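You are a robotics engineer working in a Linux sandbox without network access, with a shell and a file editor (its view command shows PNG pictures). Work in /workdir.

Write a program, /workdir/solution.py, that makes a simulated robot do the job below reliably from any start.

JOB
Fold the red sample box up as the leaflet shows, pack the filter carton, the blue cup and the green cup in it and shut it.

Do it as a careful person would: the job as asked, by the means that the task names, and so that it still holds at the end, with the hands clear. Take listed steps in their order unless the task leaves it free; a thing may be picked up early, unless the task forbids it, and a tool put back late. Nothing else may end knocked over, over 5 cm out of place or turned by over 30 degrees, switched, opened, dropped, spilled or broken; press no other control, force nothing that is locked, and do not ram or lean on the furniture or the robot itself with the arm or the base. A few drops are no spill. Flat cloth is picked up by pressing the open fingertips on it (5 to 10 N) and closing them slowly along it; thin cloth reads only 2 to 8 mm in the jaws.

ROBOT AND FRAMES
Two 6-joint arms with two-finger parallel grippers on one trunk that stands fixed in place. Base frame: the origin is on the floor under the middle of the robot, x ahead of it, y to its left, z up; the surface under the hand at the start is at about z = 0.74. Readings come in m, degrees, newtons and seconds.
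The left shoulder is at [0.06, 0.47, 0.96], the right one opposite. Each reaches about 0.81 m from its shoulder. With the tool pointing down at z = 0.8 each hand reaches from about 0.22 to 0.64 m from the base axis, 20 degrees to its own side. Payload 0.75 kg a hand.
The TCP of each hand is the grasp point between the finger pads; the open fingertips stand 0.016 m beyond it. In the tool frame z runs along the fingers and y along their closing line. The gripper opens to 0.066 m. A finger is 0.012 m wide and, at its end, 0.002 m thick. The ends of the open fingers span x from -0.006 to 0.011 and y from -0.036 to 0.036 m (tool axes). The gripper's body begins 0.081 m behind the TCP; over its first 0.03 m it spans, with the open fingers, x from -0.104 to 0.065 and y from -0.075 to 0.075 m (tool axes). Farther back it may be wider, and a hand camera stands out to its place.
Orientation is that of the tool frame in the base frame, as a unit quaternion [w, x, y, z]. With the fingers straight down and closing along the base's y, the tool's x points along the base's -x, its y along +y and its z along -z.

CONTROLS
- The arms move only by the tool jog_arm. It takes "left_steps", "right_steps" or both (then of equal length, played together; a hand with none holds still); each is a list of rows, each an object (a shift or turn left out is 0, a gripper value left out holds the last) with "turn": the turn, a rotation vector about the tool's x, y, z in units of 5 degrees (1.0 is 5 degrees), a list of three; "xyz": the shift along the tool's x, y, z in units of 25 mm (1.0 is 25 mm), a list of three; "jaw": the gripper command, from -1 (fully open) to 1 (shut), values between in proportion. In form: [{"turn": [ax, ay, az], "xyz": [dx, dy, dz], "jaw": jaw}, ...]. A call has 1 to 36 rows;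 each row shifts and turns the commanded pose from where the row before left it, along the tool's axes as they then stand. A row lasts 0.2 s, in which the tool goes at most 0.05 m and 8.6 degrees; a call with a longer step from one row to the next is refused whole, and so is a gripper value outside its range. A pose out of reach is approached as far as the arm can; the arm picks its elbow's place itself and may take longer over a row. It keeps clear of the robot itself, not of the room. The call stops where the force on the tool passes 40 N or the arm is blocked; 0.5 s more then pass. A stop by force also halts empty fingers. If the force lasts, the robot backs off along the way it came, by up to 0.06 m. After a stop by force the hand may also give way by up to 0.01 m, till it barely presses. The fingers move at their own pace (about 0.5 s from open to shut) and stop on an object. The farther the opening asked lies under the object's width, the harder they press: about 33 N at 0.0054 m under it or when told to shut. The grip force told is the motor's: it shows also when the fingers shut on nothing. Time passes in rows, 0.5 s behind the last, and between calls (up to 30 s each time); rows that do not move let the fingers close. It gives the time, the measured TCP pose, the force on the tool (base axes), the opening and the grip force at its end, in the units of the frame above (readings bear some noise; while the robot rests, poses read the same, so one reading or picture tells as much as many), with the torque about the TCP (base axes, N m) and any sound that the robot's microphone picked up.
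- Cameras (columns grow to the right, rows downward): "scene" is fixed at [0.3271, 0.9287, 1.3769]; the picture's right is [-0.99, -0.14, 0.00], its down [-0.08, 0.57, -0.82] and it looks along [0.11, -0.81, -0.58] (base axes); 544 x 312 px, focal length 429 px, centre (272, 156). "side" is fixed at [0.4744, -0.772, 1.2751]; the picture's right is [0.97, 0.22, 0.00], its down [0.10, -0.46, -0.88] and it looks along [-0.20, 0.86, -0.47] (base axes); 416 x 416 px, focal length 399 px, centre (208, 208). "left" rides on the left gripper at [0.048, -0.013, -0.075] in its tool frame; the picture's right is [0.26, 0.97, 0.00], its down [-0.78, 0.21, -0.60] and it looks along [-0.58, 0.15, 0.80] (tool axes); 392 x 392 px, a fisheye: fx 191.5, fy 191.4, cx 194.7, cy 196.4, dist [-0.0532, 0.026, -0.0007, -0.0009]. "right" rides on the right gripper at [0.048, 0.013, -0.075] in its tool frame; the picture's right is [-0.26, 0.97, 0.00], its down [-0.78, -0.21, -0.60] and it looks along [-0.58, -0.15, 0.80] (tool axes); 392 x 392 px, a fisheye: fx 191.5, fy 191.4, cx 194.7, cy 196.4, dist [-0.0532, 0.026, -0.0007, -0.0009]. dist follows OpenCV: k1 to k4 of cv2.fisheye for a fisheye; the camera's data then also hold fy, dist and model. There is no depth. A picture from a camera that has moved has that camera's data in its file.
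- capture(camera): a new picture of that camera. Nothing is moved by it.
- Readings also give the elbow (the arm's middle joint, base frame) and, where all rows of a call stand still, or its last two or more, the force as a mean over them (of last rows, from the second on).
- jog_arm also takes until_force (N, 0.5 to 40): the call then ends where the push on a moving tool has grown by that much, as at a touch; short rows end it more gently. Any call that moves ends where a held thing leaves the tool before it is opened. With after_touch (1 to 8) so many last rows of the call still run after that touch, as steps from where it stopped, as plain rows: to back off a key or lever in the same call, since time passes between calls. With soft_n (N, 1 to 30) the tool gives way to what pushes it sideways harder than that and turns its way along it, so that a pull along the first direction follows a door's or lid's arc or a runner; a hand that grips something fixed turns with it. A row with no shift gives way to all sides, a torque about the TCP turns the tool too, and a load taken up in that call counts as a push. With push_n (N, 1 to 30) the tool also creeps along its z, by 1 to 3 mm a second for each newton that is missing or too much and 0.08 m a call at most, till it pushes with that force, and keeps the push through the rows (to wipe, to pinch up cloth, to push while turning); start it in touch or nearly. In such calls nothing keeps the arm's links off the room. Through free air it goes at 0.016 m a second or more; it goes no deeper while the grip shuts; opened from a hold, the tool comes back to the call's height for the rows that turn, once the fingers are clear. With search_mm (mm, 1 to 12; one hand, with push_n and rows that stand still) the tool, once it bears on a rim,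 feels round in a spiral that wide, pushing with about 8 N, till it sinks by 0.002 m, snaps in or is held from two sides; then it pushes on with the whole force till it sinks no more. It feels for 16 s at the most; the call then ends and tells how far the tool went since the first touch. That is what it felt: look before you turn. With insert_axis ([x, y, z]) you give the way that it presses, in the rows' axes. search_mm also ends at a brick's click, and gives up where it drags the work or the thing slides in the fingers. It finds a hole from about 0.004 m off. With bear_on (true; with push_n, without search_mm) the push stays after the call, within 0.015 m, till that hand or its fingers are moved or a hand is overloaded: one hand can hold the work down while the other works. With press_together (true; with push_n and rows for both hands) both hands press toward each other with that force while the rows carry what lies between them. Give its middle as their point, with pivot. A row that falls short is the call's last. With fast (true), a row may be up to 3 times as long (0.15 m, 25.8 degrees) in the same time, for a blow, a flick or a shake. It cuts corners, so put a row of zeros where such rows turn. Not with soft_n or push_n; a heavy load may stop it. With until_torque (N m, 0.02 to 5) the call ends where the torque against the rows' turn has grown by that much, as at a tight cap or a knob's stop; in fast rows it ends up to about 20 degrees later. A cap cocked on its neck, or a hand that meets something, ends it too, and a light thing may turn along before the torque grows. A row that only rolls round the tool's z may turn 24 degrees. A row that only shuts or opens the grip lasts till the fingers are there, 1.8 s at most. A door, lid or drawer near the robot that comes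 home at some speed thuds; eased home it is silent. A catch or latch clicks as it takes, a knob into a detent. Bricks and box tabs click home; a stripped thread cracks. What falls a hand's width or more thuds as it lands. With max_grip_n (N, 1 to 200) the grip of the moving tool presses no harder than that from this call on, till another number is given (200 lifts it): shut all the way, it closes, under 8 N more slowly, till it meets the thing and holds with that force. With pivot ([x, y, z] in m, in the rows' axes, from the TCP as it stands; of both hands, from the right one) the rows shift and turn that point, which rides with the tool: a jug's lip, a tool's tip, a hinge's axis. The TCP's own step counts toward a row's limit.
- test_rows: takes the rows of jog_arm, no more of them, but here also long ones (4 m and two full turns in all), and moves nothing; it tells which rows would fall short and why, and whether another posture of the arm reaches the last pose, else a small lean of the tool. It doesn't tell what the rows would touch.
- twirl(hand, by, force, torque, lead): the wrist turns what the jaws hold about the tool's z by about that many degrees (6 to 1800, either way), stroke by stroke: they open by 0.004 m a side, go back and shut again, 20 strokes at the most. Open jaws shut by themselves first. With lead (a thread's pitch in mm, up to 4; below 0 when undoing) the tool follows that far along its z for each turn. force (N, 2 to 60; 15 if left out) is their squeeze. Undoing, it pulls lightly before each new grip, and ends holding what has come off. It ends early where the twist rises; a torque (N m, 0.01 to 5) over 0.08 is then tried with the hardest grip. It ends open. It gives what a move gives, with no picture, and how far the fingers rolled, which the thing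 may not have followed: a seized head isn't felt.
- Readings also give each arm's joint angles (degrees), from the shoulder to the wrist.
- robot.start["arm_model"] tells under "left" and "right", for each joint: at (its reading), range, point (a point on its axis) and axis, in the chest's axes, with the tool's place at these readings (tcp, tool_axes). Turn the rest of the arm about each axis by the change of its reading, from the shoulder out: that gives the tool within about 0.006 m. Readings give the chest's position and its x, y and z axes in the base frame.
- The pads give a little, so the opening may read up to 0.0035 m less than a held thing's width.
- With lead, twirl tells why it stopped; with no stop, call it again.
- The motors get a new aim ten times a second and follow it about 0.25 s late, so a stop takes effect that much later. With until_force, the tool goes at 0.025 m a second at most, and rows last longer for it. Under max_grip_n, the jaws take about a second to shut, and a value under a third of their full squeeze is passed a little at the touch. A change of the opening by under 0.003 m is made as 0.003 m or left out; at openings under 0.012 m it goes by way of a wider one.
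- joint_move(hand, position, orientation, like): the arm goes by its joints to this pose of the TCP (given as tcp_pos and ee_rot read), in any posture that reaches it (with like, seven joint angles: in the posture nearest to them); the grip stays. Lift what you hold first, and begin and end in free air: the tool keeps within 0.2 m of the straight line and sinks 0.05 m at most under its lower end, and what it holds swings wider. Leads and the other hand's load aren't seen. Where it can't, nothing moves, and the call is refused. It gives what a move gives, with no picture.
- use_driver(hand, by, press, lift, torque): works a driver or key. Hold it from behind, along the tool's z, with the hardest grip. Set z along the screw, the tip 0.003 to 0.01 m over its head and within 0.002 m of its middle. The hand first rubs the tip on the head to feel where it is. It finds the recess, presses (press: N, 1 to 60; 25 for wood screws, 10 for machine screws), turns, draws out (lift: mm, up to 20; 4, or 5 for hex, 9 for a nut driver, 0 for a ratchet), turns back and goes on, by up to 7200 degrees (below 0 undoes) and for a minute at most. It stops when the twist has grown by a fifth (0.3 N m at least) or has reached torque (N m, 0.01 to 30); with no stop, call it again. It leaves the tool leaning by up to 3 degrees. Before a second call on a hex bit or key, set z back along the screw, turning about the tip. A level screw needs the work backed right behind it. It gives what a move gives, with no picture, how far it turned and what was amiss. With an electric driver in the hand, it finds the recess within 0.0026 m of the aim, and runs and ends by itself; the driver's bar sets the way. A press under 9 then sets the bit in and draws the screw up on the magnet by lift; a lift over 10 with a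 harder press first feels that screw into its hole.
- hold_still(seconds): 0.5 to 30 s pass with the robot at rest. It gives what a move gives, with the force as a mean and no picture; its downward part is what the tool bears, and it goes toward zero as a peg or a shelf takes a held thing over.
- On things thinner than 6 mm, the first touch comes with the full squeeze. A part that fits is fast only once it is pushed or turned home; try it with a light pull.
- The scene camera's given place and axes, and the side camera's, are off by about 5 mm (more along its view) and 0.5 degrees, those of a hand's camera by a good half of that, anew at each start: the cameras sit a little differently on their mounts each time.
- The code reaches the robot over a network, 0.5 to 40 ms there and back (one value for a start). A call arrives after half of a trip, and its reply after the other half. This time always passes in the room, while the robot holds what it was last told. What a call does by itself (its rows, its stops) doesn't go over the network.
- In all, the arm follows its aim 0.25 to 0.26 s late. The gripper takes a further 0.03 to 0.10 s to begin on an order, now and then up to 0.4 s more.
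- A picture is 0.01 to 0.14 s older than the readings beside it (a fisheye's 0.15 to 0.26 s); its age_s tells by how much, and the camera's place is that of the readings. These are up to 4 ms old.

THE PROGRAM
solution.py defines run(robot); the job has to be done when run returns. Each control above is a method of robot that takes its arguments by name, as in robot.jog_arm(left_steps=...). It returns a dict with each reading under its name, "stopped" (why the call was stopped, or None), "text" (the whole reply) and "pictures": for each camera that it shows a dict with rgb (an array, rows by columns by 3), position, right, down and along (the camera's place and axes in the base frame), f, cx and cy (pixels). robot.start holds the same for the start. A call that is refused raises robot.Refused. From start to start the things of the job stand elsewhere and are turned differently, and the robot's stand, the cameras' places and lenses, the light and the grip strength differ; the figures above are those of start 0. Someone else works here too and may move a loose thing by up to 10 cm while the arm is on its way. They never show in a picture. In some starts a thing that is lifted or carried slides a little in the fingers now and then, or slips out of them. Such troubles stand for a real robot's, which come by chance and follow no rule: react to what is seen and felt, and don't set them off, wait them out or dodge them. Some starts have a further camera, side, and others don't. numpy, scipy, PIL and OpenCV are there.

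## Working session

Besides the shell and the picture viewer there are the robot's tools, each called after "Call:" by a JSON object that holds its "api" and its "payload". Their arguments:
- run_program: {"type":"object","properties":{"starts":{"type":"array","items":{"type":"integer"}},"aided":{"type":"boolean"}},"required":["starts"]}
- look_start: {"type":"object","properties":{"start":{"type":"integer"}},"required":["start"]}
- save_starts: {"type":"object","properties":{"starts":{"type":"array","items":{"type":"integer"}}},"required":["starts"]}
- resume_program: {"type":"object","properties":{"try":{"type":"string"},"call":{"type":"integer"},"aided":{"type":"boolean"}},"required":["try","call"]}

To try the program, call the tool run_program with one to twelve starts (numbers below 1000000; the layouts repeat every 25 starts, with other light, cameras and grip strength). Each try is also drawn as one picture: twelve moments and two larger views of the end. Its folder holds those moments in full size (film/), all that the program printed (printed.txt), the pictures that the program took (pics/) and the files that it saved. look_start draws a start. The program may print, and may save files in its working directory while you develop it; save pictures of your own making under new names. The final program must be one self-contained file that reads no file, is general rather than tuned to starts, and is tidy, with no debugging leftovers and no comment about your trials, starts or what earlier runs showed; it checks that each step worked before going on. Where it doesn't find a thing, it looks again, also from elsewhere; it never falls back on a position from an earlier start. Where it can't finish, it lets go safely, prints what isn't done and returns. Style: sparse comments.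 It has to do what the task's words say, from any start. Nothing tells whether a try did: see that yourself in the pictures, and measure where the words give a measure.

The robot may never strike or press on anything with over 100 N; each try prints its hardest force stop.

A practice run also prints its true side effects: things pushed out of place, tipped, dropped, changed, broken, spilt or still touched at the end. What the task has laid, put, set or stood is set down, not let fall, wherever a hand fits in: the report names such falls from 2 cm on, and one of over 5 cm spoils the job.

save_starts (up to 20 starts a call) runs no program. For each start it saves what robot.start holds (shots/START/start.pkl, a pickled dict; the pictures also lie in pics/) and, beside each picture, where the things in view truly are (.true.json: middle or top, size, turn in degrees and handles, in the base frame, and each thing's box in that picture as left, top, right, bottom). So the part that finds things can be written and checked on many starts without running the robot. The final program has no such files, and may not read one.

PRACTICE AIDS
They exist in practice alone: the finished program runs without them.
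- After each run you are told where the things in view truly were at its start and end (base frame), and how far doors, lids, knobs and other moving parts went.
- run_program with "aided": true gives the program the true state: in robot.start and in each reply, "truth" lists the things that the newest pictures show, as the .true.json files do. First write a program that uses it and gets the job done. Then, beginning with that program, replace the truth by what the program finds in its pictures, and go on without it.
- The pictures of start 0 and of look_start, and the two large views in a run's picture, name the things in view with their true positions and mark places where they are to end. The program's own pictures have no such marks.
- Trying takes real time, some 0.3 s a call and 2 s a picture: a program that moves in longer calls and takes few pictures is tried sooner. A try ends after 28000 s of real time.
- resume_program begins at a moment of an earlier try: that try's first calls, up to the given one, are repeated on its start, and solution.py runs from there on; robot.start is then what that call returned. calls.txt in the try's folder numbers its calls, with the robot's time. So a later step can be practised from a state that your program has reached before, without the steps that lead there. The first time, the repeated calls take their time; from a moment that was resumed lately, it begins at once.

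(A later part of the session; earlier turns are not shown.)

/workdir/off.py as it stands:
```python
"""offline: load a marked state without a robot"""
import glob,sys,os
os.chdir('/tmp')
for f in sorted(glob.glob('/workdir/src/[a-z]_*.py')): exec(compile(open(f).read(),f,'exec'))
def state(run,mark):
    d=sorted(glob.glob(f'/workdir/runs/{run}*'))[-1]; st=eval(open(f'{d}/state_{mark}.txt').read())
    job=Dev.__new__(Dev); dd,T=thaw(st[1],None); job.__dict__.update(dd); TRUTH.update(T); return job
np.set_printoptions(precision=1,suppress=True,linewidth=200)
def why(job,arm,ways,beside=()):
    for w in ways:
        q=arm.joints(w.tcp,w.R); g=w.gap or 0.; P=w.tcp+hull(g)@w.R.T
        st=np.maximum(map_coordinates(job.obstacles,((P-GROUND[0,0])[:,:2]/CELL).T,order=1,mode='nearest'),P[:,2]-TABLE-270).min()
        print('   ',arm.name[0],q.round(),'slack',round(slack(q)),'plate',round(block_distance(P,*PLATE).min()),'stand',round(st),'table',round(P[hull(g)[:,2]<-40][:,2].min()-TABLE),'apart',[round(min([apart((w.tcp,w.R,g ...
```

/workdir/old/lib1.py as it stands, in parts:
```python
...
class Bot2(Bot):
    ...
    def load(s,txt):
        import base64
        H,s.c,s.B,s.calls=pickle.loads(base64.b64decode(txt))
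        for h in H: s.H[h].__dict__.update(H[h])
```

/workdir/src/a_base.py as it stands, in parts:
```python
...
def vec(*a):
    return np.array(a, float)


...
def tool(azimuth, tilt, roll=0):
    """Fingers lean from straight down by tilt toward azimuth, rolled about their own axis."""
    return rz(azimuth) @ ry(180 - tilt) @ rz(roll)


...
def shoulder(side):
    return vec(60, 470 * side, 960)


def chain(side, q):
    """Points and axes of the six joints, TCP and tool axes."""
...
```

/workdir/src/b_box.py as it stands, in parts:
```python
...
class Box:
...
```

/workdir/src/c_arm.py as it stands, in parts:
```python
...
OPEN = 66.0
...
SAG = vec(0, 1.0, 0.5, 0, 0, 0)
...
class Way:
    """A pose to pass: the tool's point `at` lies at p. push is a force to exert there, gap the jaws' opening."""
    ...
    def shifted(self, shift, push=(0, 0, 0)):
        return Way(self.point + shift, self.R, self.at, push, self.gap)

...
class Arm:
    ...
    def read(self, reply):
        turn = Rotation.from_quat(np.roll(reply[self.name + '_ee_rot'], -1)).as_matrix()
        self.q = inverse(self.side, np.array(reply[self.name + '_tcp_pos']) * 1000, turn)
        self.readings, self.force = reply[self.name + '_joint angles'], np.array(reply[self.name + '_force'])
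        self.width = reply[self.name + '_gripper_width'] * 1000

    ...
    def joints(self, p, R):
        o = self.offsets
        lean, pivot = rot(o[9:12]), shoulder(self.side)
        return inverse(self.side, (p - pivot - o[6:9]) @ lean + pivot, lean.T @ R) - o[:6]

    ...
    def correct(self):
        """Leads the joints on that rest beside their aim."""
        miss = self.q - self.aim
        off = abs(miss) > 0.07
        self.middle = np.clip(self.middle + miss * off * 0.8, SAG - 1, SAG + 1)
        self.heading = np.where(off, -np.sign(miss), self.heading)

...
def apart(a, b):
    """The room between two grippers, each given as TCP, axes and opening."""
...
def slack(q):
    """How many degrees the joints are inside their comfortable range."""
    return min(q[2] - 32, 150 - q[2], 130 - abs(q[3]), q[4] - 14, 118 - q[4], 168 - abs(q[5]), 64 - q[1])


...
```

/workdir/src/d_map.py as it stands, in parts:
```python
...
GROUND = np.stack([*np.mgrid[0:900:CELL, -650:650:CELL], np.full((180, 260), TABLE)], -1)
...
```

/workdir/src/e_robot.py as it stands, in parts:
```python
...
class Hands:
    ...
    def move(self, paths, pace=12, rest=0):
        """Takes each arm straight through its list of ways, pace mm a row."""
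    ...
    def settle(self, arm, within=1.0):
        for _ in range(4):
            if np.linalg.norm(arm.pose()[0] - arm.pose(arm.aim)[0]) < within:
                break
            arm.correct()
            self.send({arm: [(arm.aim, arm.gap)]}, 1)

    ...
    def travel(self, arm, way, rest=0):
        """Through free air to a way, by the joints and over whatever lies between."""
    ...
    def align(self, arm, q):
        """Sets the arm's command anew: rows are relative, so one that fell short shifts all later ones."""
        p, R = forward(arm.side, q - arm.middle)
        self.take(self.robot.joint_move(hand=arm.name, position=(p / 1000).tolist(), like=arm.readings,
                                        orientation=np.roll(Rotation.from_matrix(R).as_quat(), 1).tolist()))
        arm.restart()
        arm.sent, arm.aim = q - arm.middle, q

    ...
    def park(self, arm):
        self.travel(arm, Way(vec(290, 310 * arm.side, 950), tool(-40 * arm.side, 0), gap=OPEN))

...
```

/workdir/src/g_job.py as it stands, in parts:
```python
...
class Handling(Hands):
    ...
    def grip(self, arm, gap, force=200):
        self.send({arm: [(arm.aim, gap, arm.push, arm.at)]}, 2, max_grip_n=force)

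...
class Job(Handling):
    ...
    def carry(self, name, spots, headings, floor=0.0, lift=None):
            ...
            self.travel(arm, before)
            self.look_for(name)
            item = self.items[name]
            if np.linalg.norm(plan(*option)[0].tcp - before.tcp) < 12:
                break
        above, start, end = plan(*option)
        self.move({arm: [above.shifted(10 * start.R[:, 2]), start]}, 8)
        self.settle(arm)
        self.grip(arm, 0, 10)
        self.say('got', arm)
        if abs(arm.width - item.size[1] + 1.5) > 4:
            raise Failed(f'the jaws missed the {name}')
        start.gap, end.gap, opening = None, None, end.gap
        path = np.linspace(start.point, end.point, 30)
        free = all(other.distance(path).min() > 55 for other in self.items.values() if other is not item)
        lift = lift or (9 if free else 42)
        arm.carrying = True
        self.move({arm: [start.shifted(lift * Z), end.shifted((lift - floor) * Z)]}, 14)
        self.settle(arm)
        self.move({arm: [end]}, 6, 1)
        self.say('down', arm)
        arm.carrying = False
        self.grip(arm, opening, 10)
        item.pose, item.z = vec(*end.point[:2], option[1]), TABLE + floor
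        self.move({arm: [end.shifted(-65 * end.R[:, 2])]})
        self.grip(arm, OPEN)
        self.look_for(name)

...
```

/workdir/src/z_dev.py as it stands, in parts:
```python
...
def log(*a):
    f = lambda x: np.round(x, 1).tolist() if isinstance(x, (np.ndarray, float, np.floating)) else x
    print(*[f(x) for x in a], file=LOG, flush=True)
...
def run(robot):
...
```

View /workdir/v/a.png

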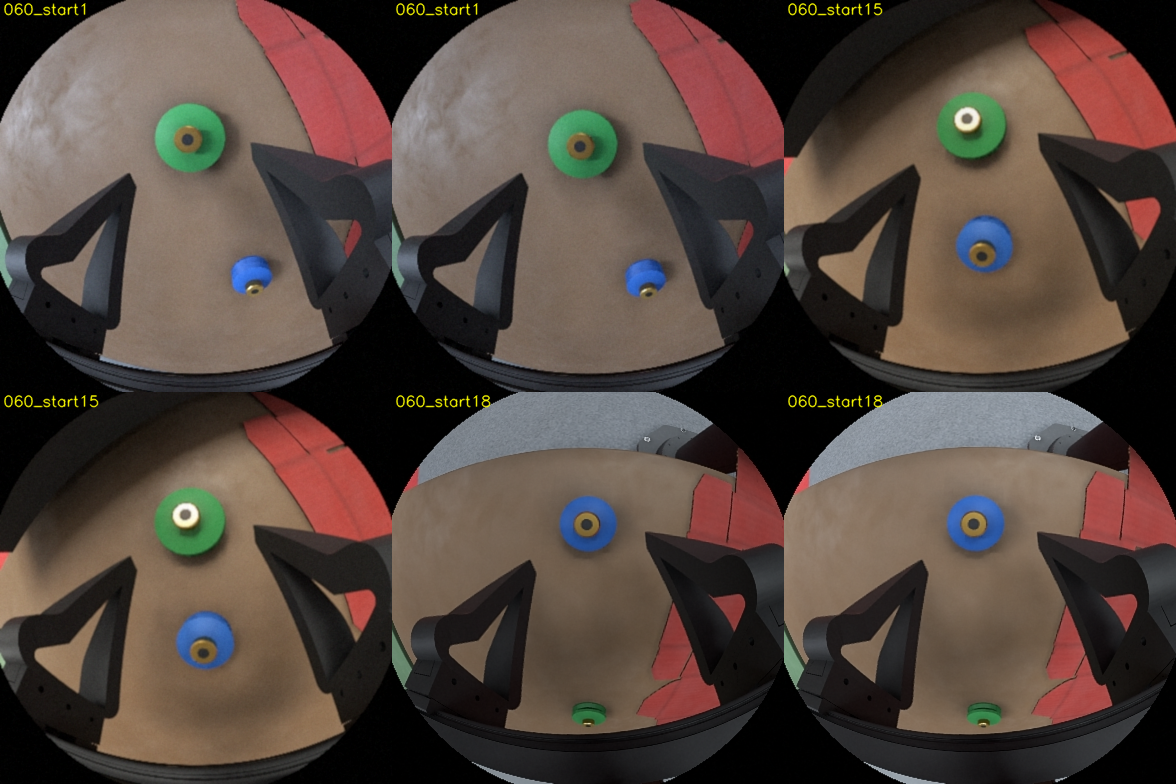

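```bash
cd /workdir && python3 - <<'E'
p='src/g_job.py'; s=open(p).read()
s=s.replace("if abs(arm.width - item.size[1] + 1.5) > 4:","if not -14 < arm.width - item.size[1] < 3:").replace("self.grip(arm, 0, 10)","self.grip(arm, 0, 8)").replace("self.grip(arm, opening, 10)","self.grip(arm, opening)")
open(p,'w').write(s)
p='src/e_robot.py'; s=open(p).read()
s=s.replace('''            arm.correct()
''','''            log('   settle', arm.name[0], (arm.q - arm.aim).round(2).tolist(), arm.heading, arm.middle.round(2).tolist())
            arm.correct()
''')
open(p,'w').write(s)
E
./go 9
```

```text
(no output)
```

Call:
{"api": "run_program", "payload": {"starts": [1,18], "aided": true}}

```text
start 1: the program ran to its end; ended at 337 s after 238 calls; force stops 0; side effects: none; picture: runs/061_start1/film.png
truly, at the start (base frame, m): red sample box middle [0.368, -0.151, 0.741], turned -58.0 degrees; filter carton middle [0.369, 0.102, 0.755], turned -177.0 degrees; red sample box inside top [0.369, -0.15, 0.743], turned -58.0 degrees; blue cup middle [0.602, -0.297, 0.756], turned -9.0 degrees; green cup middle [0.466, -0.361, 0.754], turned -52.0 degrees; red sample box left side middle [0.307, -0.052, 0.741], turned to 0.0 degrees (shut 90.0, open 0.0); red sample box left back ear middle [0.382, -0.006, 0.741], turned to 0.0 degrees (shut 90.0, open 0.0); red sample box left front ear middle [0.23, -0.099, 0.741], turned to -0.0 degrees (shut 90.0, open 0.0); red sample box right front ear middle [0.352, -0.297, 0.741], turned to -0.0 degrees (shut 90.0, open 0.0); red sample box right side middle [0.429, -0.25, 0.741], turned to 0.0 degrees (shut 90.0, open 0.0); red sample box left lid wing middle [0.462, 0.03, 0.741], turned to 0.0 degrees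 (shut 90.0, open 0.0); red sample box back wall middle [0.443, -0.104, 0.741], turned to -0.0 degrees (shut 90.0, open 0.0); red sample box front wall middle [0.292, -0.198, 0.741], turned to -0.0 degrees (shut 90.0, open 0.0); red sample box wall top middle [0.268, -0.212, 0.741], turned to -0.0 degrees (shut 90.0, open 0.0); red sample box right back ear middle [0.504, -0.204, 0.741], turned to 0.0 degrees (shut 90.0, open 0.0); red sample box inner wall middle [0.245, -0.227, 0.741], turned to -0.0 degrees (shut 90.0, open 0.0)
truly, at the end (base frame, m): red sample box middle [0.338, -0.16, 0.742], turned -87.0 degrees; filter carton middle [0.338, 0.301, 0.755], turned 180.0 degrees; red sample box inside top [0.339, -0.16, 0.743], turned -87.0 degrees; blue cup middle [0.405, -0.508, 0.756], turned 24.0 degrees; green cup middle [0.318, -0.489, 0.754], turned -66.0 degrees; red sample box right front ear middle [0.254, -0.281, 0.742], turned to 0.2 degrees (shut 90.0, open 0.0); red sample box right side middle [0.344, -0.276, 0.742], turned to 0.2 degrees (shut 90.0, open 0.0); red sample box front wall middle [0.249, -0.165, 0.741], turned to -0.0 degrees (shut 90.0, open 0.0); red sample box right back ear middle [0.432, -0.271, 0.742], turned to 0.3 degrees (shut 90.0, open 0.0); red sample box wall top middle [0.221, -0.166, 0.741], turned to -0.0 degrees (shut 90.0, open 0.0); red sample box inner wall middle [0.194, -0.168, 0.741], turned to -0.0 degrees (shut 90.0, open 0.0); red sample box back wall middle [0.426, -0.156, 0.741], turned to -0.0 degrees (shut 90.0, open 0.0); red sample box right lid wing middle [0.518, -0.256, 0.742], turned to 0.1 degrees (shut 90.0, open 0.0); red sample box left front ear middle [0.242, -0.049, 0.742], turned to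 0.3 degrees (shut 90.0, open 0.0); red sample box left side middle [0.332, -0.044, 0.742], turned to 0.8 degrees (shut 90.0, open 0.0); red sample box lid middle [0.51, -0.151, 0.742], turned to 0.0 degrees (shut 90.0, open 0.0)
truly, parts that move: red sample box left side turns from 90 (shut) to 0 (open) degrees: 0 at the start, -0.1 to 0.8 on the way, 0.8 at the end; red sample box left back ear turns from 90 (shut) to 0 (open) degrees: 0 at the start, 0 to 0.3 on the way, 0.3 at the end; red sample box left front ear turns from 90 (shut) to 0 (open) degrees: -0 at the start, -0 to 0.3 on the way, 0.3 at the end; red sample box right front ear turns from 90 (shut) to 0 (open) degrees: -0 at the start, -0 to 0.2 on the way, 0.2 at the end; red sample box right side turns from 90 (shut) to 0 (open) degrees: 0 at the start, -0.1 to 0.2 on the way, 0.2 at the end; red sample box left lid wing turns from 90 (shut) to 0 (open) degrees: 0 at the start, 0 to 0 on the way, 0 at the end; red sample box back wall turns from 90 (shut) to 0 (open) degrees: -0 at the start, -0 to 0.1 on the way, -0 at the end; red sample box front wall turns from 90 (shut) to 0 (open) degrees: -0 at the start, -0 to 0.1 on the way, -0 at the end

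start 18: the program ran to its end; ended at 581 s after 356 calls; force stops 0; side effects: none; picture: runs/061_start18/film.png
truly, at the start (base frame, m): red sample box middle [0.366, -0.175, 0.741], turned -93.0 degrees; filter carton middle [0.568, 0.049, 0.755], turned 95.0 degrees; red sample box inside top [0.368, -0.175, 0.743], turned -93.0 degrees; blue cup middle [0.299, -0.4, 0.756], turned 51.0 degrees; green cup middle [0.56, -0.389, 0.754], turned -72.0 degrees; red sample box left front ear middle [0.282, -0.055, 0.741], turned to -0.0 degrees (shut 90.0, open 0.0); red sample box left side middle [0.372, -0.059, 0.741], turned to 0.0 degrees (shut 90.0, open 0.0); red sample box front wall middle [0.277, -0.171, 0.741], turned to -0.0 degrees (shut 90.0, open 0.0); red sample box wall top middle [0.25, -0.17, 0.741], turned to -0.0 degrees (shut 90.0, open 0.0); red sample box inner wall middle [0.222, -0.168, 0.741], turned to -0.0 degrees (shut 90.0, open 0.0); red sample box left back ear middle [0.46, -0.064, 0.741], turned to 0.0 degrees (shut 90.0, open 0.0); red sample box right front ear middle [0.27, -0.287, 0.741], turned to -0.0 degrees (shut 90.0, open 0.0); red sample box right side middle [0.36, -0.291, 0.741], turned to 0.0 degrees (shut 90.0, open 0.0); red sample box back wall middle [0.455, -0.18, 0.741], turned to -0.0 degrees (shut 90.0, open 0.0); red sample box right back ear middle [0.448, -0.295, 0.741], turned to 0.0 degrees (shut 90.0, open 0.0); red sample box left lid wing middle [0.546, -0.079, 0.741], turned to 0.0 degrees (shut 90.0, open 0.0)
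truly, at the end (base frame, m): red sample box middle [0.366, -0.139, 0.742], turned -73.0 degrees; filter carton middle [0.336, 0.301, 0.755], turned -1.0 degrees; red sample box inside top [0.368, -0.139, 0.743], turned -73.0 degrees; blue cup middle [0.326, -0.489, 0.756], turned 34.0 degrees; green cup middle [0.413, -0.508, 0.754], turned -81.0 degrees; red sample box left front ear middle [0.26, -0.089, 0.769], turned to 31.1 degrees (shut 90.0, open 0.0); red sample box right back ear middle [0.479, -0.203, 0.766], turned to -0.6 degrees (shut 90.0, open 0.0); red sample box back wall middle [0.451, -0.112, 0.741], turned to 0.3 degrees (shut 90.0, open 0.0); red sample box left side middle [0.338, -0.049, 0.766], turned to 82.0 degrees (shut 90.0, open 0.0); red sample box right side middle [0.395, -0.229, 0.766], turned to 82.5 degrees (shut 90.0, open 0.0); red sample box lid middle [0.53, -0.087, 0.742], turned to 0.2 degrees (shut 90.0, open 0.0); red sample box front wall middle [0.281, -0.166, 0.742], turned to -1.0 degrees (shut 90.0, open 0.0); red sample box wall top middle [0.255, -0.174, 0.742], turned to 1.2 degrees (shut 90.0, open 0.0); red sample box inner wall middle [0.229, -0.182, 0.742], turned to 1.3 degrees (shut 90.0, open 0.0); red sample box right lid wing middle [0.565, -0.187, 0.742], turned to 0.2 degrees (shut 90.0, open 0.0); red sample box left back ear middle [0.421, -0.021, 0.766], turned to -1.4 degrees (shut 90.0, open 0.0)
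truly, parts that move: red sample box left front ear turns from 90 (shut) to 0 (open) degrees: -0 at the start, -7.8 to 55.9 on the way, 31.1 at the end; red sample box left side turns from 90 (shut) to 0 (open) degrees: 0 at the start, 0 to 138.3 on the way, 82 at the end; red sample box front wall turns from 90 (shut) to 0 (open) degrees: -0 at the start, -8 to 1.1 on the way, -1 at the end; red sample box wall top turns from 90 (shut) to 0 (open) degrees: -0 at the start, -0.1 to 3.3 on the way, 1.2 at the end; red sample box inner wall turns from 90 (shut) to 0 (open) degrees: -0 at the start, -0 to 2.4 on the way, 1.3 at the end; red sample box left back ear turns from 90 (shut) to 0 (open) degrees: 0 at the start, -7.8 to 0.7 on the way, -1.4 at the end; red sample box right front ear turns from 90 (shut) to 0 (open) degrees: -0 at the start, -10.4 to 0.8 on the way, -0.6 at the end; red sample box right side turns from 90 (shut) to 0 (open) degrees: 0 at the start, 0 to 139.6 on the way, 82.5 at the end
```

```bash
cd /workdir; W=170 ./L . 061_start18 | grep -v -E '^(cal|gauge|align)' | head -90
```

```text
== 061_start18
STEP 0 move the blue cup aside
choice right [(320, -490), np.int64(0), 0, -15, 0] 30
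[85] got r aim [-54.2, -228.4, 7.0] err [-2.6, -1.7, -1.5] F [1.0, 0.0, 2.0] w 36.3 
   settle r [-0.13, 0.0, 0.22, 0.19, -0.25, -0.18] [-1.0, 1.0, -1.0, -1.0, 1.0, -1.0] [0.18, 0.9, 0.2, -0.21, 0.0, 0.06]
[89] down r aim [-27.4, -314.3, 8.0] err [1.4, -0.5, 0.4] F [-7.0, -0.0, 5.0] w 34.2 
[96] done 
STEP 1 move the green cup aside
choice right [(410, -510), np.int64(0), 0, 0, 0] 30
[104] got r aim [205.7, -202.8, 7.0] err [-1.8, -0.1, -3.7] F [-0.0, -1.0, 3.0] w 45.3 
   settle r [0.3, 0.26, -0.6, -0.16, 0.2, 0.55] [-1.0, -1.0, 1.0, 1.0, -1.0, -1.0] [0.06, 0.98, 0.42, -0.0, -0.01, -0.06]
   settle r [-0.12, -0.21, 0.23, 0.03, -0.16, -0.13] [-1.0, -1.0, 1.0, 1.0, -1.0, -1.0] [0.3, 1.19, -0.06, -0.13, 0.15, 0.38]
[110] down r aim [63.6, -329.3, 8.0] err [-0.3, -0.6, 0.0] F [-2.0, -0.0, 4.0] w 42.9 
[116] done 
STEP 2 move the filter carton aside
choice left [(340, 300), np.int64(0), 180, -30, -15] 12.0
   settle l [0.02, -0.22, 0.19, 0.14, 0.07, -0.03] [-1.0, 1.0, -1.0, 1.0, 1.0, -1.0] [0.05, 1.0, 0.22, 0.22, 0.27, -0.04]
   settle l [0.02, 0.28, -0.66, 0.07, 0.03, -0.61] [-1.0, 1.0, -1.0, -1.0, -1.0, -1.0] [0.05, 0.82, 0.37, 0.33, 0.33, -0.04]
   settle l [0.02, -0.09, 0.23, -0.64, -0.58, 0.31] [-1.0, -1.0, 1.0, -1.0, -1.0, 1.0] [0.05, 1.05, -0.16, 0.39, 0.33, -0.53]
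   settle l [-0.05, -0.08, -0.11, 0.41, 0.27, -0.52] [-1.0, 1.0, -1.0, 1.0, 1.0, -1.0] [0.05, 0.98, 0.02, -0.13, -0.13, -0.28]
[131] got l aim [184.4, 246.5, 23.4] err [-4.5, -2.2, -2.8] F [-2.0, 2.0, 8.0] w 37.2 
   settle l [0.21, -0.2, 0.15, 0.09, 0.34, 0.95] [-1.0, -1.0, 1.0, 1.0, 1.0, 1.0] [0.05, 0.91, -0.07, 0.2, 0.09, -0.7]
   settle l [0.14, 0.11, 0.08, -0.11, -0.18, 0.21] [-1.0, 1.0, -1.0, -1.0, -1.0, -1.0] [0.21, 0.75, 0.05, 0.27, 0.37, 0.06]
   settle l [0.04, -0.09, 0.01, 0.22, -0.04, -0.23] [-1.0, -1.0, -1.0, 1.0, 1.0, -1.0] [0.32, 0.84, 0.12, 0.19, 0.22, 0.23]
   settle l [0.0, 0.21, -0.06, -0.33, 0.06, 0.3] [-1.0, 1.0, -1.0, -1.0, 1.0, 1.0] [0.32, 0.77, 0.12, 0.37, 0.22, 0.04]
[141] down l aim [-51.9, 475.5, 13.0] err [0.2, -0.5, -1.1] F [-9.0, 3.0, 3.0] w 36.9 
[147] done 
STEP 3 bring the blank within reach
choice left [(0, 110, 3.0), -50, 25, 0] 20.6
choice right [(90, -110, 3.0), -75, 15, 0] 30
[159] dragged l aim [-0.0, 110.0, 5.3] err [7.8, 6.9, 0.4] F [10.0, -9.0, 4.0] w 0.0 r aim [90.0, -110.0, 4.4] err [8.2, -8.4, 0.3] F [11.0, 3.0, 4.0] w 0.0 beL=1 box [17
choice left [(0, 110, 3.0), -75, 25, 0] 29.5
choice right [(90, -110, 3.0), -75, 15, 0] 30
[169] dragged l aim [0.0, 110.0, 5.3] err [5.9, 2.1, 0.2] F [10.0, -10.0, 4.0] w 0.0 r aim [90.0, -110.0, 4.4] err [6.1, -5.8, 0.5] F [11.0, 4.0, 2.0] w 0.0  box [8.0, -3
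[172] done 
STEP 4 fold the left side
choice right [(0, -45, 3.0), -100, 35, 90] 30
   settle r [-0.03, -0.06, -0.3, 0.07, -0.09, -0.29] [0.9, 1.0, -1.0, 1.0, -1.0, -1.0] [0.01, 1.25, 0.22, -0.03, -0.06, 0.2]
   settle l [0.02, 0.29, -0.02, -0.52, -0.16, 0.48] [-1.0, 1.0, -1.0, -1.0, -1.0, 1.0] [-0.25, 0.48, 0.87, 0.34, 0.09, -0.37]
[198] push l aim [0.0, 142.0, 1.3] err [-0.1, -1.6, 0.0] F [-5.0, 18.0, 4.0] w 31.2 r aim [-0.0, -45.0, 4.1] err [-2.2, -0.5, 0.3] F [-3.0, -9.0, 23.0] w 0.0 
[204] lifted l aim [-0.1, 127.0, 36.9] err [-22.1, -17.1, 0.2] F [-4.0, 6.0, -3.0] w 30.0 
[208] scooped l aim [0.0, 148.0, 6.3] err [1.4, 2.9, -4.3] F [-2.0, 3.0, 4.0] w 30.0 
TROUBLE fold the left side the side slipped off the fingertip
choice right [(0, -45, 3.0), -100, 35, 90] 30
   settle r [-0.09, 0.27, -0.26, -1.17, -0.22, 1.3] [-1.0, 1.0, -1.0, 1.0, -1.0, -1.0] [0.16, 1.46, 0.54, -0.1, -0.42, -0.27]
   settle r [0.16, -0.37, 0.21, 0.15, -0.18, 0.24] [1.0, -1.0, 1.0, 1.0, 1.0, -1.0] [0.09, 1.67, 0.33, -1.0, -0.59, 0.77]
   settle l [0.06, -0.01, -0.49, 0.09, 0.06, -0.43] [0.1, 1.0, -1.0, -1.0, -1.0, 1.0] [-0.2, 1.0, 0.63, 0.02, -0.16, -0.04]
   settle l [0.1, 0.24, 0.1, -0.14, 0.14, 0.41] [0.1, 1.0, 1.0, -1.0, -1.0, 1.0] [-0.2, 1.0, 0.24, 0.09, -0.16, -0.38]
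   settle l [0.08, 0.13, 0.0, 0.02, 0.09, 0.27] [-1.0, -1.0, -1.0, 1.0, -1.0, -1.0] [-0.12, 1.19, 0.32, -0.03, -0.04, -0.05]
   settle l [0.08, -0.09, -0.12, 0.18, -0.19, -0.06] [-1.0, -1.0, -1.0, 1.0, -1.0, -1.0] [-0.06, 1.29, 0.32, -0.03, 0.03, 0.17]
[256] push l aim [0.0, 142.0, 1.0] err [-3.9, -1.3, 0.3] F [-8.0, 22.0, 4.0] w 31.5 r aim [-0.9, -46.1, 4.1] err [0.2, 2.1, -0.0] F [-7.0, -11.0, 25.0] w 0.0 
[261] lifted l aim [-3.9, 127.2, 36.6] err [-25.7, -16.5, 1.5] F [-6.0, 7.0, -2.0] w 30.0 
[266] scooped l aim [0.1, 147.0, 6.0] err [-2.2, 3.2, -2.0] F [-2.0, 3.0, 4.0] w 30.0 
TROUBLE fold the left side the side slipped off the fingertip
choice right [(0, -45, 3.0), -100, 35, 90] 30
   settle r [-0.28, 0.33, -0.21, -0.35, -0.24, 0.18] [-1.0, 1.0, -1.0, 1.0, -1.0, -1.0] [0.2, 1.71, 0.4, -0.5, -0.72, 0.3]
   settle l [0.06, -0.1, -0.19, -0.19, -0.5, 0.17] [-1.0, 1.0, -1.0, -1.0, -1.0, 1.0] [0.02, 1.33, -0.15, -0.02, 0.41, 0.12]
   settle l [0.04, 0.07, 0.51, 0.01, 0.07, -0.33] [-1.0, 1.0, 1.0, 1.0, 1.0, -1.0] [0.02, 1.25, -0.3, -0.17, 0.01, 0.26]
   settle l [-0.08, 0.09, 0.26, 0.72, -0.0, -0.36] [-1.0, 1.0, -1.0, 1.0, -1.0, 1.0] [0.02, 1.25, 0.11, -0.17, 0.06, -0.01]
[310] push l aim [0.0, 142.0, 1.0] err [-0.8, -1.8, 0.6] F [1.0, 11.0, 3.0] w 31.5 r aim [-0.0, -45.0, 4.1] err [-2.2, -0.9, -0.2] F [-6.0, -12.0, 23.0] w 0.0 sL=1
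[316] lifted l aim [-0.8, 126.8, 36.6] err [-21.2, -13.9, 0.9] F [-5.0, 9.0, 0.0] w 30.0 sL=15
[320] scooped l aim [0.0, 147.0, 6.0] err [-0.2, -0.9, 1.1] F [2.0, -2.0, 4.0] w 30.0 
[326] over l aim [0.0, 61.7, 28.6] err [0.8, 2.0, 2.0] F [-11.0, 22.0, 7.0] w 30.3 feL=-3 sL=137 beL=-3
[344] done feL=-1 sL=82 beL=-1
STEP 5 fold the right side
choice left [(0, 30, 3.0), -50, 35, -90] 14.3
   settle l [-0.06, -0.2, -0.33, -0.05, -0.07, -0.16] [-0.9, 1.0, -1.0, 1.0, -1.0, -1.0] [0.04, 1.14, 0.77, -0.12, -0.03, 0.13]
   settle l [-0.12, -0.19, -0.21, 0.79, 0.05, -0.12] [-0.9, 1.0, 1.0, 1.0, 1.0, 1.0] [0.04, 0.98, 0.5, -0.12, -0.09, 0.0]
   settle l [-0.01, -0.05, -0.21, -0.13, 0.22, 0.18] [1.0, 1.0, 1.0, -1.0, 1.0, 1.0] [-0.06, 0.83, 0.33, 0.51, -0.09, -0.09]
   settle l [0.02, -0.04, -0.2, -0.24, 0.05, 0.21] [1.0, 1.0, 1.0, 1.0, -1.0, -1.0] [-0.06, 0.83, 0.16, 0.41, 0.08, 0.05]
   settle r [-0.1, -0.24, -0.2, 0.22, 0.74, -0.07] [-1.0, 1.0, -1.0, -1.0, 1.0, -1.0] [0.03, 1.27, 0.3, -0.47, -0.26, 0.17]
   settle r [-0.09, -0.08, 0.42, 0.41, -0.62, -0.69] [1.0, 1.0, 1.0, -1.0, -1.0, -1.0] [-0.05, 1.08, 0.15, -0.3, 0.33, 0.17]
[373] push r aim [-0.0, -142.0, 1.1] err [1.7, 4.5, 0.7] F [-3.0, -11.0, 2.0] w 31.5 l aim [-5.9, 23.6, 4.1] err [0.2, -1.3, 0.6] F [1.0, 7.0, 25.0] w 0.0 feL=9 sL=92 fro
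[379] lifted r aim [3.3, -124.2, 36.4] err [-7.0, 19.1, 2.4] F [1.0, 0.0, -8.0] w 30.0 sL=93 sR=2 box [3.0, 4.0, 2.0]
[384] scooped r aim [-9.3, -151.5, 6.1] err [-2.4, 0.4, -0.5] F [1.0, 1.0, 4.0] w 30.0 
TROUBLE fold the right side the side slipped off the fingertip
choice left [(0, 45, 3.0), -25, 25, -90] 17.6
   settle l [0.08, -0.03, 0.44, -0.56, -0.11, -0.13] [0.1, 1.0, -1.0, 1.0, -1.0, -1.0] [-0.06, 0.83, 0.0, 0.21, 0.08, 0.22]
   settle l [-0.12, 0.21, 0.09, 0.35, 0.18, -0.37] [-1.0, 1.0, -1.0, 1.0, 1.0, 1.0] [0.01, 0.83, 0.35, -0.23, -0.0, 0.12]
   settle l [0.06, 0.21, 0.11, 0.38, -0.66, -0.46] [1.0, -1.0, -1.0, -1.0, -1.0, 1.0] [-0.09, 0.99, 0.43, 0.04, 0.14, -0.18]
   settle l [0.17, 0.16, -0.01, -0.55, 0.18, 0.59] [1.0, -1.0, -1.0, -1.0, 1.0, 1.0] [-0.09, 1.16, 0.52, 0.35, -0.38, -0.55]
[422] push r aim [-0.0, -142.0, 0.9] err [0.0, 3.1, 0.3] F [-5.0, -13.0, 6.0] w 31.5 l aim [-1.7, 48.2, 3.8] err [-0.4, -1.2, 0.1] F [-1.0, 10.0, 20.0] w 0.0 feL=8 sL=80 
[428] lifted r aim [0.0, -125.4, 36.6] err [-6.9, 12.7, 0.5] F [2.0, -2.0, -11.0] w 30.6 sR=62
[432] scooped r aim [-2.6, -148.0, 5.9] err [0.2, -0.8, -0.4] F [1.0, 1.0, 5.0] w 30.0 sR=24
[439] over r aim [-0.0, -61.7, 28.6] err [1.1, -1.8, 1.4] F [-7.0, -9.0, 9.0] w 30.3 feR=-4 sR=138 beR=-4
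[456] done feR=-1 sR=83 beR=-1
STEP 6 fold a front ear
choice left [-100, 10, 90] 23.4
choice right [(95, -40, 3.0), -50, 15, 0] 28.9
[481] over l aim [-38.9, 63.3, 32.6] err [-33.8, -2.9, -4.8] F [-3.0, -11.0, -1.0] w 0.0 r aim [95.0, -40.0, 4.4] err [8.8, -9.8, 0.1] F [-1.0, -5.0, 19.0] w 0.0 feL=24 s
```

```bash
cd /workdir && cat > x9.py <<'E'
class Test(Dev):
    def test(s, stage):
        s.box = Box(330, -100, 0); s.obstacles = np.full(GROUND.shape[:2], 500.); rng = np.random.default_rng(1); D = []
        for arm in s.arms: s.align(arm, arm.q); s.park(arm)
        for i in range(10):
            while True:
                W = {a: Way(vec(rng.uniform(290, 430), a.side * rng.uniform(130, 200) - 80, 880), tool(-a.side * rng.uniform(30, 100), rng.uniform(0, 40), rng.choice([0, 90, -90]))) for a in s.arms}
                if all(slack(a.joints(w.tcp, w.R)) > 8 for a, w in W.items()) and apart(*[(w.tcp, w.R, OPEN) for w in W.values()]) > 100: break
            for a, w in W.items(): s.travel(a, w)
            for j in range(7):
                d = rng.choice([3, 8, 25])
                for a in s.arms: a.middle = SAG.copy()
                s.move({a: [w.shifted(rng.uniform(-d, d, 3))] for a, w in W.items()}, 8, 1)
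                for a in s.arms: D.append((a.side, i, j, a.q, a.sent, a.aim, a.heading, a.run, a.force))
        pickle.dump(D, open('D.pkl', 'wb'))
E
./mk x9.py
```

```text
(no output)
```

Call:
{"api": "run_program", "payload": {"starts": [2,18,7], "aided": true}}

```text
start 2: the program ran to its end; ended at 176 s after 94 calls; force stops 0; side effects: none; picture: runs/062_start2/film.png
truly, at the start (base frame, m): red sample box middle [0.388, -0.023, 0.741], turned -85.0 degrees; filter carton middle [0.5, 0.246, 0.755], turned 0.0 degrees; red sample box inside top [0.39, -0.023, 0.743], turned -85.0 degrees; blue cup middle [0.348, -0.228, 0.756], turned -110.0 degrees; green cup middle [0.498, -0.216, 0.754], turned 70.0 degrees; red sample box right side middle [0.399, -0.139, 0.741], turned to 0.0 degrees (shut 90.0, open 0.0); red sample box left side middle [0.378, 0.093, 0.741], turned to 0.0 degrees (shut 90.0, open 0.0); red sample box right back ear middle [0.486, -0.131, 0.741], turned to 0.0 degrees (shut 90.0, open 0.0); red sample box left front ear middle [0.289, 0.085, 0.741], turned to -0.0 degrees (shut 90.0, open 0.0); red sample box right front ear middle [0.309, -0.146, 0.741], turned to -0.0 degrees (shut 90.0, open 0.0); red sample box front wall middle [0.3, -0.031, 0.741], turned to -0.0 degrees (shut 90.0, open 0.0); red sample box left back ear middle [0.466, 0.1, 0.741], turned to 0.0 degrees (shut 90.0, open 0.0); red sample box wall top middle [0.272, -0.033, 0.741], turned to -0.0 degrees (shut 90.0, open 0.0); red sample box right lid wing middle [0.572, -0.112, 0.741], turned to 0.0 degrees (shut 90.0, open 0.0); red sample box inner wall middle [0.245, -0.035, 0.741], turned to -0.0 degrees (shut 90.0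, open 0.0); red sample box back wall middle [0.477, -0.015, 0.741], turned to -0.0 degrees (shut 90.0, open 0.0)
truly, at the end (base frame, m): red sample box middle [0.388, -0.023, 0.741], turned -85.0 degrees; filter carton middle [0.5, 0.246, 0.755], turned 0.0 degrees; red sample box inside top [0.39, -0.023, 0.743], turned -85.0 degrees; blue cup middle [0.348, -0.228, 0.756], turned -110.0 degrees; green cup middle [0.498, -0.216, 0.754], turned 70.0 degrees; red sample box left side middle [0.378, 0.093, 0.741], turned to 0.0 degrees (shut 90.0, open 0.0); red sample box left front ear middle [0.289, 0.085, 0.741], turned to -0.0 degrees (shut 90.0, open 0.0); red sample box left back ear middle [0.466, 0.1, 0.741], turned to 0.0 degrees (shut 90.0, open 0.0); red sample box front wall middle [0.3, -0.031, 0.741], turned to -0.0 degrees (shut 90.0, open 0.0); red sample box right side middle [0.399, -0.139, 0.741], turned to 0.0 degrees (shut 90.0, open 0.0); red sample box right front ear middle [0.309, -0.146, 0.741], turned to -0.0 degrees (shut 90.0, open 0.0); red sample box wall top middle [0.272, -0.033, 0.741], turned to -0.0 degrees (shut 90.0, open 0.0); red sample box back wall middle [0.477, -0.015, 0.741], turned to -0.0 degrees (shut 90.0, open 0.0); red sample box inner wall middle [0.245, -0.035, 0.741], turned to -0.0 degrees (shut 90.0, open 0.0); red sample box right back ear middle [0.486, -0.131, 0.741], turned to 0.0 degrees (shut 90.0, open 0.0); red sample box left lid wing middle [0.554, 0.097, 0.741], turned to 0.0 degrees (shut 90.0, open 0.0)
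truly, parts that move: red sample box right side turns from 90 (shut) to 0 (open) degrees: 0 at the start, 0 to 0 on the way, 0 at the end; red sample box left side turns from 90 (shut) to 0 (open) degrees: 0 at the start, 0 to 0 on the way, 0 at the end; red sample box right back ear turns from 90 (shut) to 0 (open) degrees: 0 at the start, 0 to 0 on the way, 0 at the end; red sample box left front ear turns from 90 (shut) to 0 (open) degrees: -0 at the start, -0 to -0 on the way, -0 at the end; red sample box right front ear turns from 90 (shut) to 0 (open) degrees: -0 at the start, -0 to -0 on the way, -0 at the end; red sample box front wall turns from 90 (shut) to 0 (open) degrees: -0 at the start, -0 to -0 on the way, -0 at the end; red sample box left back ear turns from 90 (shut) to 0 (open) degrees: 0 at the start, 0 to 0 on the way, 0 at the end; red sample box wall top turns from 90 (shut) to 0 (open) degrees: -0 at the start, -0 to -0 on the way, -0 at the end

start 18: the program ran to its end; ended at 179 s after 94 calls; force stops 0; side effects: none; picture: runs/062_start18/film.png
truly, at the start (base frame, m): red sample box middle [0.366, -0.175, 0.741], turned -93.0 degrees; filter carton middle [0.568, 0.049, 0.755], turned 95.0 degrees; red sample box inside top [0.368, -0.175, 0.743], turned -93.0 degrees; blue cup middle [0.299, -0.4, 0.756], turned 51.0 degrees; green cup middle [0.56, -0.389, 0.754], turned -72.0 degrees; red sample box left front ear middle [0.282, -0.055, 0.741], turned to -0.0 degrees (shut 90.0, open 0.0); red sample box left side middle [0.372, -0.059, 0.741], turned to 0.0 degrees (shut 90.0, open 0.0); red sample box front wall middle [0.277, -0.171, 0.741], turned to -0.0 degrees (shut 90.0, open 0.0);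 red sample box wall top middle [0.25, -0.17, 0.741], turned to -0.0 degrees (shut 90.0, open 0.0); red sample box inner wall middle [0.222, -0.168, 0.741], turned to -0.0 degrees (shut 90.0, open 0.0); red sample box left back ear middle [0.46, -0.064, 0.741], turned to 0.0 degrees (shut 90.0, open 0.0); red sample box right front ear middle [0.27, -0.287, 0.741], turned to -0.0 degrees (shut 90.0, open 0.0); red sample box right side middle [0.36, -0.291, 0.741], turned to 0.0 degrees (shut 90.0, open 0.0); red sample box back wall middle [0.455, -0.18, 0.741], turned to -0.0 degrees (shut 90.0, open 0.0); red sample box right back ear middle [0.448, -0.295, 0.741], turned to 0.0 degrees (shut 90.0, open 0.0); red sample box left lid wing middle [0.546, -0.079, 0.741], turned to 0.0 degrees (shut 90.0, open 0.0)
truly, at the end (base frame, m): red sample box middle [0.366, -0.175, 0.741], turned -93.0 degrees; filter carton middle [0.568, 0.049, 0.755], turned 95.0 degrees; red sample box inside top [0.368, -0.175, 0.743], turned -93.0 degrees; blue cup middle [0.299, -0.4, 0.756], turned 51.0 degrees; green cup middle [0.56, -0.389, 0.754], turned -72.0 degrees; red sample box right side middle [0.36, -0.291, 0.741], turned to 0.0 degrees (shut 90.0, open 0.0); red sample box right back ear middle [0.448, -0.295, 0.741], turned to 0.0 degrees (shut 90.0, open 0.0); red sample box right front ear middle [0.27, -0.287, 0.741], turned to -0.0 degrees (shut 90.0, open 0.0); red sample box back wall middle [0.455, -0.18, 0.741], turned to -0.0 degrees (shut 90.0, open 0.0); red sample box front wall middle [0.277, -0.171, 0.741], turned to -0.0 degrees (shut 90.0, open 0.0); red sample box left side middle [0.372, -0.059, 0.741], turned to 0.0 degrees (shut 90.0, open 0.0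); red sample box left front ear middle [0.282, -0.055, 0.741], turned to -0.0 degrees (shut 90.0, open 0.0); red sample box right lid wing middle [0.536, -0.289, 0.741], turned to 0.0 degrees (shut 90.0, open 0.0); red sample box wall top middle [0.25, -0.17, 0.741], turned to -0.0 degrees (shut 90.0, open 0.0); red sample box left back ear middle [0.46, -0.064, 0.741], turned to 0.0 degrees (shut 90.0, open 0.0); red sample box lid middle [0.538, -0.184, 0.741], turned to -0.0 degrees (shut 90.0, open 0.0)
truly, parts that move: red sample box left front ear turns from 90 (shut) to 0 (open) degrees: -0 at the start, -0 to -0 on the way, -0 at the end; red sample box left side turns from 90 (shut) to 0 (open) degrees: 0 at the start, 0 to 0 on the way, 0 at the end; red sample box front wall turns from 90 (shut) to 0 (open) degrees: -0 at the start, -0 to -0 on the way, -0 at the end; red sample box wall top turns from 90 (shut) to 0 (open) degrees: -0 at the start, -0 to -0 on the way, -0 at the end; red sample box inner wall turns from 90 (shut) to 0 (open) degrees: -0 at the start, -0 to -0 on the way, -0 at the end; red sample box left back ear turns from 90 (shut) to 0 (open) degrees: 0 at the start, 0 to 0 on the way, 0 at the end; red sample box right front ear turns from 90 (shut) to 0 (open) degrees: -0 at the start, -0 to -0 on the way, -0 at the end; red sample box right side turns from 90 (shut) to 0 (open) degrees: 0 at the start, 0 to 0 on the way, 0 at the end

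start 7: the program ran to its end; ended at 176 s after 94 calls; force stops 0; side effects: none; picture: runs/062_start7/film.png
truly, at the start (base frame, m): red sample box middle [0.358, -0.106, 0.741], turned -98.0 degrees; filter carton middle [0.352, 0.176, 0.755], turned -148.0 degrees; red sample box inside top [0.359, -0.106, 0.743], turned -98.0 degrees; blue cup middle [0.311, -0.347, 0.756], turned -165.0 degrees; green cup middle [0.459, -0.377, 0.754], turned 50.0 degrees; red sample box left side middle [0.375, 0.009, 0.741], turned to 0.0 degrees (shut 90.0, open 0.0); red sample box left front ear middle [0.286, 0.022, 0.741], turned to -0.0 degrees (shut 90.0, open 0.0); red sample box left back ear middle [0.462, -0.004, 0.741], turned to 0.0 degrees (shut 90.0, open 0.0); red sample box front wall middle [0.27, -0.093, 0.741], turned to -0.0 degrees (shut 90.0, open 0.0); red sample box wall top middle [0.242, -0.089, 0.741], turned to -0.0 degrees (shut 90.0, open 0.0); red sample box back wall middle [0.445, -0.119, 0.741], turned to -0.0 degrees (shut 90.0, open 0.0); red sample box inner wall middle [0.215, -0.085, 0.741], turned to -0.0 degrees (shut 90.0, open 0.0); red sample box left lid wing middle [0.546, -0.028, 0.741], turned to 0.0 degrees (shut 90.0, open 0.0); red sample box lid middle [0.528, -0.132, 0.741], turned to -0.0 degrees (shut 90.0, open 0.0); red sample box right side middle [0.34, -0.221, 0.741], turned to 0.0 degrees (shut 90.0, open 0.0); red sample box right front ear middle [0.251, -0.208, 0.741], turned to -0.0 degrees (shut 90.0, open 0.0)
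truly, at the end (base frame, m): red sample box middle [0.358, -0.106, 0.741], turned -98.0 degrees; filter carton middle [0.352, 0.176, 0.755], turned -148.0 degrees; red sample box inside top [0.359, -0.106, 0.743], turned -98.0 degrees; blue cup middle [0.311, -0.347, 0.756], turned -165.0 degrees; green cup middle [0.459, -0.377, 0.754], turned 50.0 degrees; red sample box right back ear middle [0.428, -0.234, 0.741], turned to 0.0 degrees (shut 90.0, open 0.0); red sample box right side middle [0.34, -0.221, 0.741], turned to 0.0 degrees (shut 90.0, open 0.0); red sample box left side middle [0.375, 0.009, 0.741], turned to 0.0 degrees (shut 90.0, open 0.0); red sample box left front ear middle [0.286, 0.022, 0.741], turned to -0.0 degrees (shut 90.0, open 0.0); red sample box left back ear middle [0.462, -0.004, 0.741], turned to 0.0 degrees (shut 90.0, open 0.0); red sample box right lid wing middle [0.515, -0.236, 0.741], turned to 0.0 degrees (shut 90.0, open 0.0); red sample box right front ear middle [0.251, -0.208, 0.741], turned to -0.0 degrees (shut 90.0, open 0.0); red sample box back wall middle [0.445, -0.119, 0.741], turned to -0.0 degrees (shut 90.0, open 0.0); red sample box front wall middle [0.27, -0.093, 0.741], turned to -0.0 degrees (shut 90.0, open 0.0); red sample box lid middle [0.528, -0.132, 0.741], turned to -0.0 degrees (shut 90.0, open 0.0); red sample box wall top middle [0.242, -0.089, 0.741], turned to -0.0 degrees (shut 90.0, open 0.0)
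truly, parts that move: red sample box left side turns from 90 (shut) to 0 (open) degrees: 0 at the start, 0 to 0 on the way, 0 at the end; red sample box left front ear turns from 90 (shut) to 0 (open) degrees: -0 at the start, -0 to -0 on the way, -0 at the end; red sample box left back ear turns from 90 (shut) to 0 (open) degrees: 0 at the start, 0 to 0 on the way, 0 at the end; red sample box front wall turns from 90 (shut) to 0 (open) degrees: -0 at the start, -0 to -0 on the way, -0 at the end; red sample box wall top turns from 90 (shut) to 0 (open) degrees: -0 at the start, -0 to -0 on the way, -0 at the end; red sample box back wall turns from 90 (shut) to 0 (open) degrees: -0 at the start, -0 to -0 on the way, -0 at the end; red sample box inner wall turns from 90 (shut) to 0 (open) degrees: -0 at the start, -0 to -0 on the way, -0 at the end; red sample box left lid wing turns from 90 (shut) to 0 (open) degrees: 0 at the start, 0 to 0 on the way, 0 at the end
```

```bash
cd /workdir && cat > t33.py <<'E'
from off import *
np.set_printoptions(precision=2)
for st in (2,18,7):
    D=pickle.load(open(f'/workdir/runs/062_start{st}/D.pkl','rb'))
    for sd in (1,-1):
        d=[x for x in D if x[0]==sd]; q,sent,aim,h,run=(np.array([x[k] for x in d]) for k in range(3,8)); e=q-sent
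        print(st,sd,'raw sd',(q-aim).std(0),'mean',(q-aim).mean(0))
        out=[]
        P=np.array([chain(sd,x)[0][[2,3]].tolist()+[chain(sd,x)[2]] for x in q]); rad=np.linalg.norm(P[...,:2]-shoulder(sd)[:2],axis=-1)/100
        for j in range(6):
            m=abs(run[:,j])>0.4
            A=np.c_[np.ones(len(e)),-h[:,j]]; c=np.linalg.lstsq(A[m],e[m,j],rcond=None)[0]; r=(e[:,j]-A@c)
            A2=np.c_[A,rad-rad.mean(0),-h[:,j]*np.tanh(abs(run[:,j])/2)]; c2=np.linalg.lstsq(A2[m],e[m,j],rcond=None)[0]; r2=e[:,j]-A2@c2
            print('   ',j,c,'sd %.2f small %.2f'%(r[m].std(),r[~m].std()),c2,'%.2f'%r2[m].std())
E
python3 t33.py
```

```text
2 1 raw sd [0.11 0.16 0.24 0.28 0.24 0.31] mean [ 0.07  0.07  0.06 -0.01 -0.13  0.17]
    0 [0.07 0.11] sd 0.11 small 0.12 [ 0.07  0.09 -0.05  0.03 -0.06  0.04] 0.10
    1 [1.08 0.77] sd 0.16 small 0.16 [ 1.07  0.81  0.3  -0.24  0.25 -0.03] 0.13
    2 [0.58 0.43] sd 0.22 small 0.31 [ 0.57  0.39  0.01  0.33 -0.22  0.03] 0.20
    3 [-0.02  0.13] sd 0.30 small 0.20 [ 0.01  0.28 -0.93  0.83  0.17 -0.17] 0.28
    4 [-0.14  0.14] sd 0.22 small 0.31 [-0.14 -0.04 -0.19 -0.25  0.23  0.24] 0.19
    5 [0.2  0.18] sd 0.31 small 0.32 [ 0.2   0.16  0.49 -0.55 -0.25  0.04] 0.28
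2 -1 raw sd [0.14 0.25 0.2  0.26 0.21 0.3 ] mean [-0.03 -0.16 -0.   -0.13 -0.04  0.02]
    0 [-0.02  0.17] sd 0.14 small 0.07 [-0.02  0.15 -0.75  0.73 -0.12  0.04] 0.13
    1 [0.83 0.66] sd 0.18 small 0.27 [ 0.83  0.65  0.81 -0.22 -0.2   0.03] 0.13
    2 [0.51 0.44] sd 0.20 small 0.22 [ 0.5   0.42 -0.55  0.34  0.11  0.02] 0.20
    3 [-0.12  0.03] sd 0.26 small 0.22 [-0.11  0.03  1.04 -0.77  0.05  0.05] 0.24
    4 [-0.02  0.27] sd 0.18 small 0.28 [-0.03  0.28  0.1   0.02 -0.04 -0.01] 0.18
    5 [0.03 0.08] sd 0.31 small 0.26 [ 0.04  0.05 -1.62  1.54 -0.37  0.06] 0.28
18 1 raw sd [0.11 0.16 0.24 0.3  0.28 0.3 ] mean [ 0.03  0.08  0.03  0.01 -0.13  0.15]
    0 [0.02 0.12] sd 0.11 small 0.12 [ 0.03  0.15  0.35 -0.25 -0.05 -0.04] 0.10
    1 [1.08 0.73] sd 0.13 small 0.16 [ 1.08  0.74  0.22 -0.12  0.15 -0.  ] 0.12
    2 [0.54 0.44] sd 0.24 small 0.26 [ 0.53  0.42  0.4   0.08 -0.14  0.01] 0.22
    3 [-0.04  0.01] sd 0.29 small 0.16 [ 0.05  0.08  0.25  0.48 -0.53 -0.09] 0.24
    4 [-0.11  0.17] sd 0.27 small 0.24 [-0.12  0.22 -1.44  0.46  0.35 -0.03] 0.24
    5 [0.15 0.06] sd 0.29 small 0.30 [ 0.16  0.11  1.08 -0.93 -0.01 -0.05] 0.27
18 -1 raw sd [0.14 0.25 0.19 0.23 0.22 0.3 ] mean [ 0.02 -0.13 -0.04 -0.24 -0.04  0.11]
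    0 [0.01 0.18] sd 0.14 small 0.08 [ 0.01  0.17  0.17 -0.26  0.08  0.01] 0.14
    1 [0.87 0.6 ] sd 0.15 small 0.19 [ 0.87  0.63  0.49 -0.09 -0.14 -0.04] 0.12
    2 [0.47 0.42] sd 0.19 small 0.17 [ 0.47  0.37 -0.35  0.33 -0.06  0.06] 0.19
    3 [-0.27  0.16] sd 0.24 small 0.19 [-0.3   0.16 -0.56  0.13  0.33 -0.02] 0.24
    4 [-0.05  0.21] sd 0.22 small 0.22 [-0.05  0.19 -0.48  0.23  0.24  0.04] 0.22
    5 [0.14 0.16] sd 0.28 small 0.29 [ 0.14  0.    0.5  -0.55  0.11  0.21] 0.27
7 1 raw sd [0.09 0.15 0.23 0.23 0.25 0.27] mean [ 0.05  0.05  0.09  0.01 -0.1   0.16]
    0 [0.06 0.13] sd 0.08 small 0.09 [ 0.06  0.13  0.2  -0.18  0.04 -0.  ] 0.08
    1 [1.06 0.75] sd 0.13 small 0.17 [ 1.06  0.81  0.87 -0.55  0.08 -0.07] 0.10
    2 [0.6  0.52] sd 0.20 small 0.28 [ 0.6   0.43 -1.1   0.9  -0.04  0.1 ] 0.18
    3 [-0.03  0.09] sd 0.20 small 0.17 [ 0.03  0.17 -1.55  1.29  0.02 -0.06] 0.17
    4 [-0.11  0.22] sd 0.24 small 0.34 [-0.11  0.01  0.07 -0.38  0.24  0.28] 0.21
    5 [0.16 0.14] sd 0.28 small 0.22 [ 0.19  0.31  1.64 -1.34 -0.07 -0.22] 0.25
7 -1 raw sd [0.11 0.23 0.18 0.23 0.23 0.28] mean [-0.03 -0.19 -0.01 -0.14 -0.03  0.04]
    0 [-0.01  0.12] sd 0.11 small 0.08 [-0.02  0.15 -0.27  0.22  0.03 -0.05] 0.11
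    1 [0.83 0.65] sd 0.16 small 0.22 [ 0.82  0.73  0.35 -0.01 -0.07 -0.1 ] 0.13
    2 [0.5  0.48] sd 0.17 small 0.17 [ 0.5   0.44 -0.14 -0.02  0.22  0.05] 0.16
    3 [-0.15  0.1 ] sd 0.22 small 0.20 [-0.13  0.08 -0.47  0.63 -0.31  0.  ] 0.21
    4 [-0.01  0.15] sd 0.21 small 0.19 [-0.01  0.08 -0.54  0.6  -0.12  0.12] 0.21
    5 [0.05 0.12] sd 0.27 small 0.31 [ 0.05  0.14  1.11 -0.89  0.08 -0.05] 0.26
```

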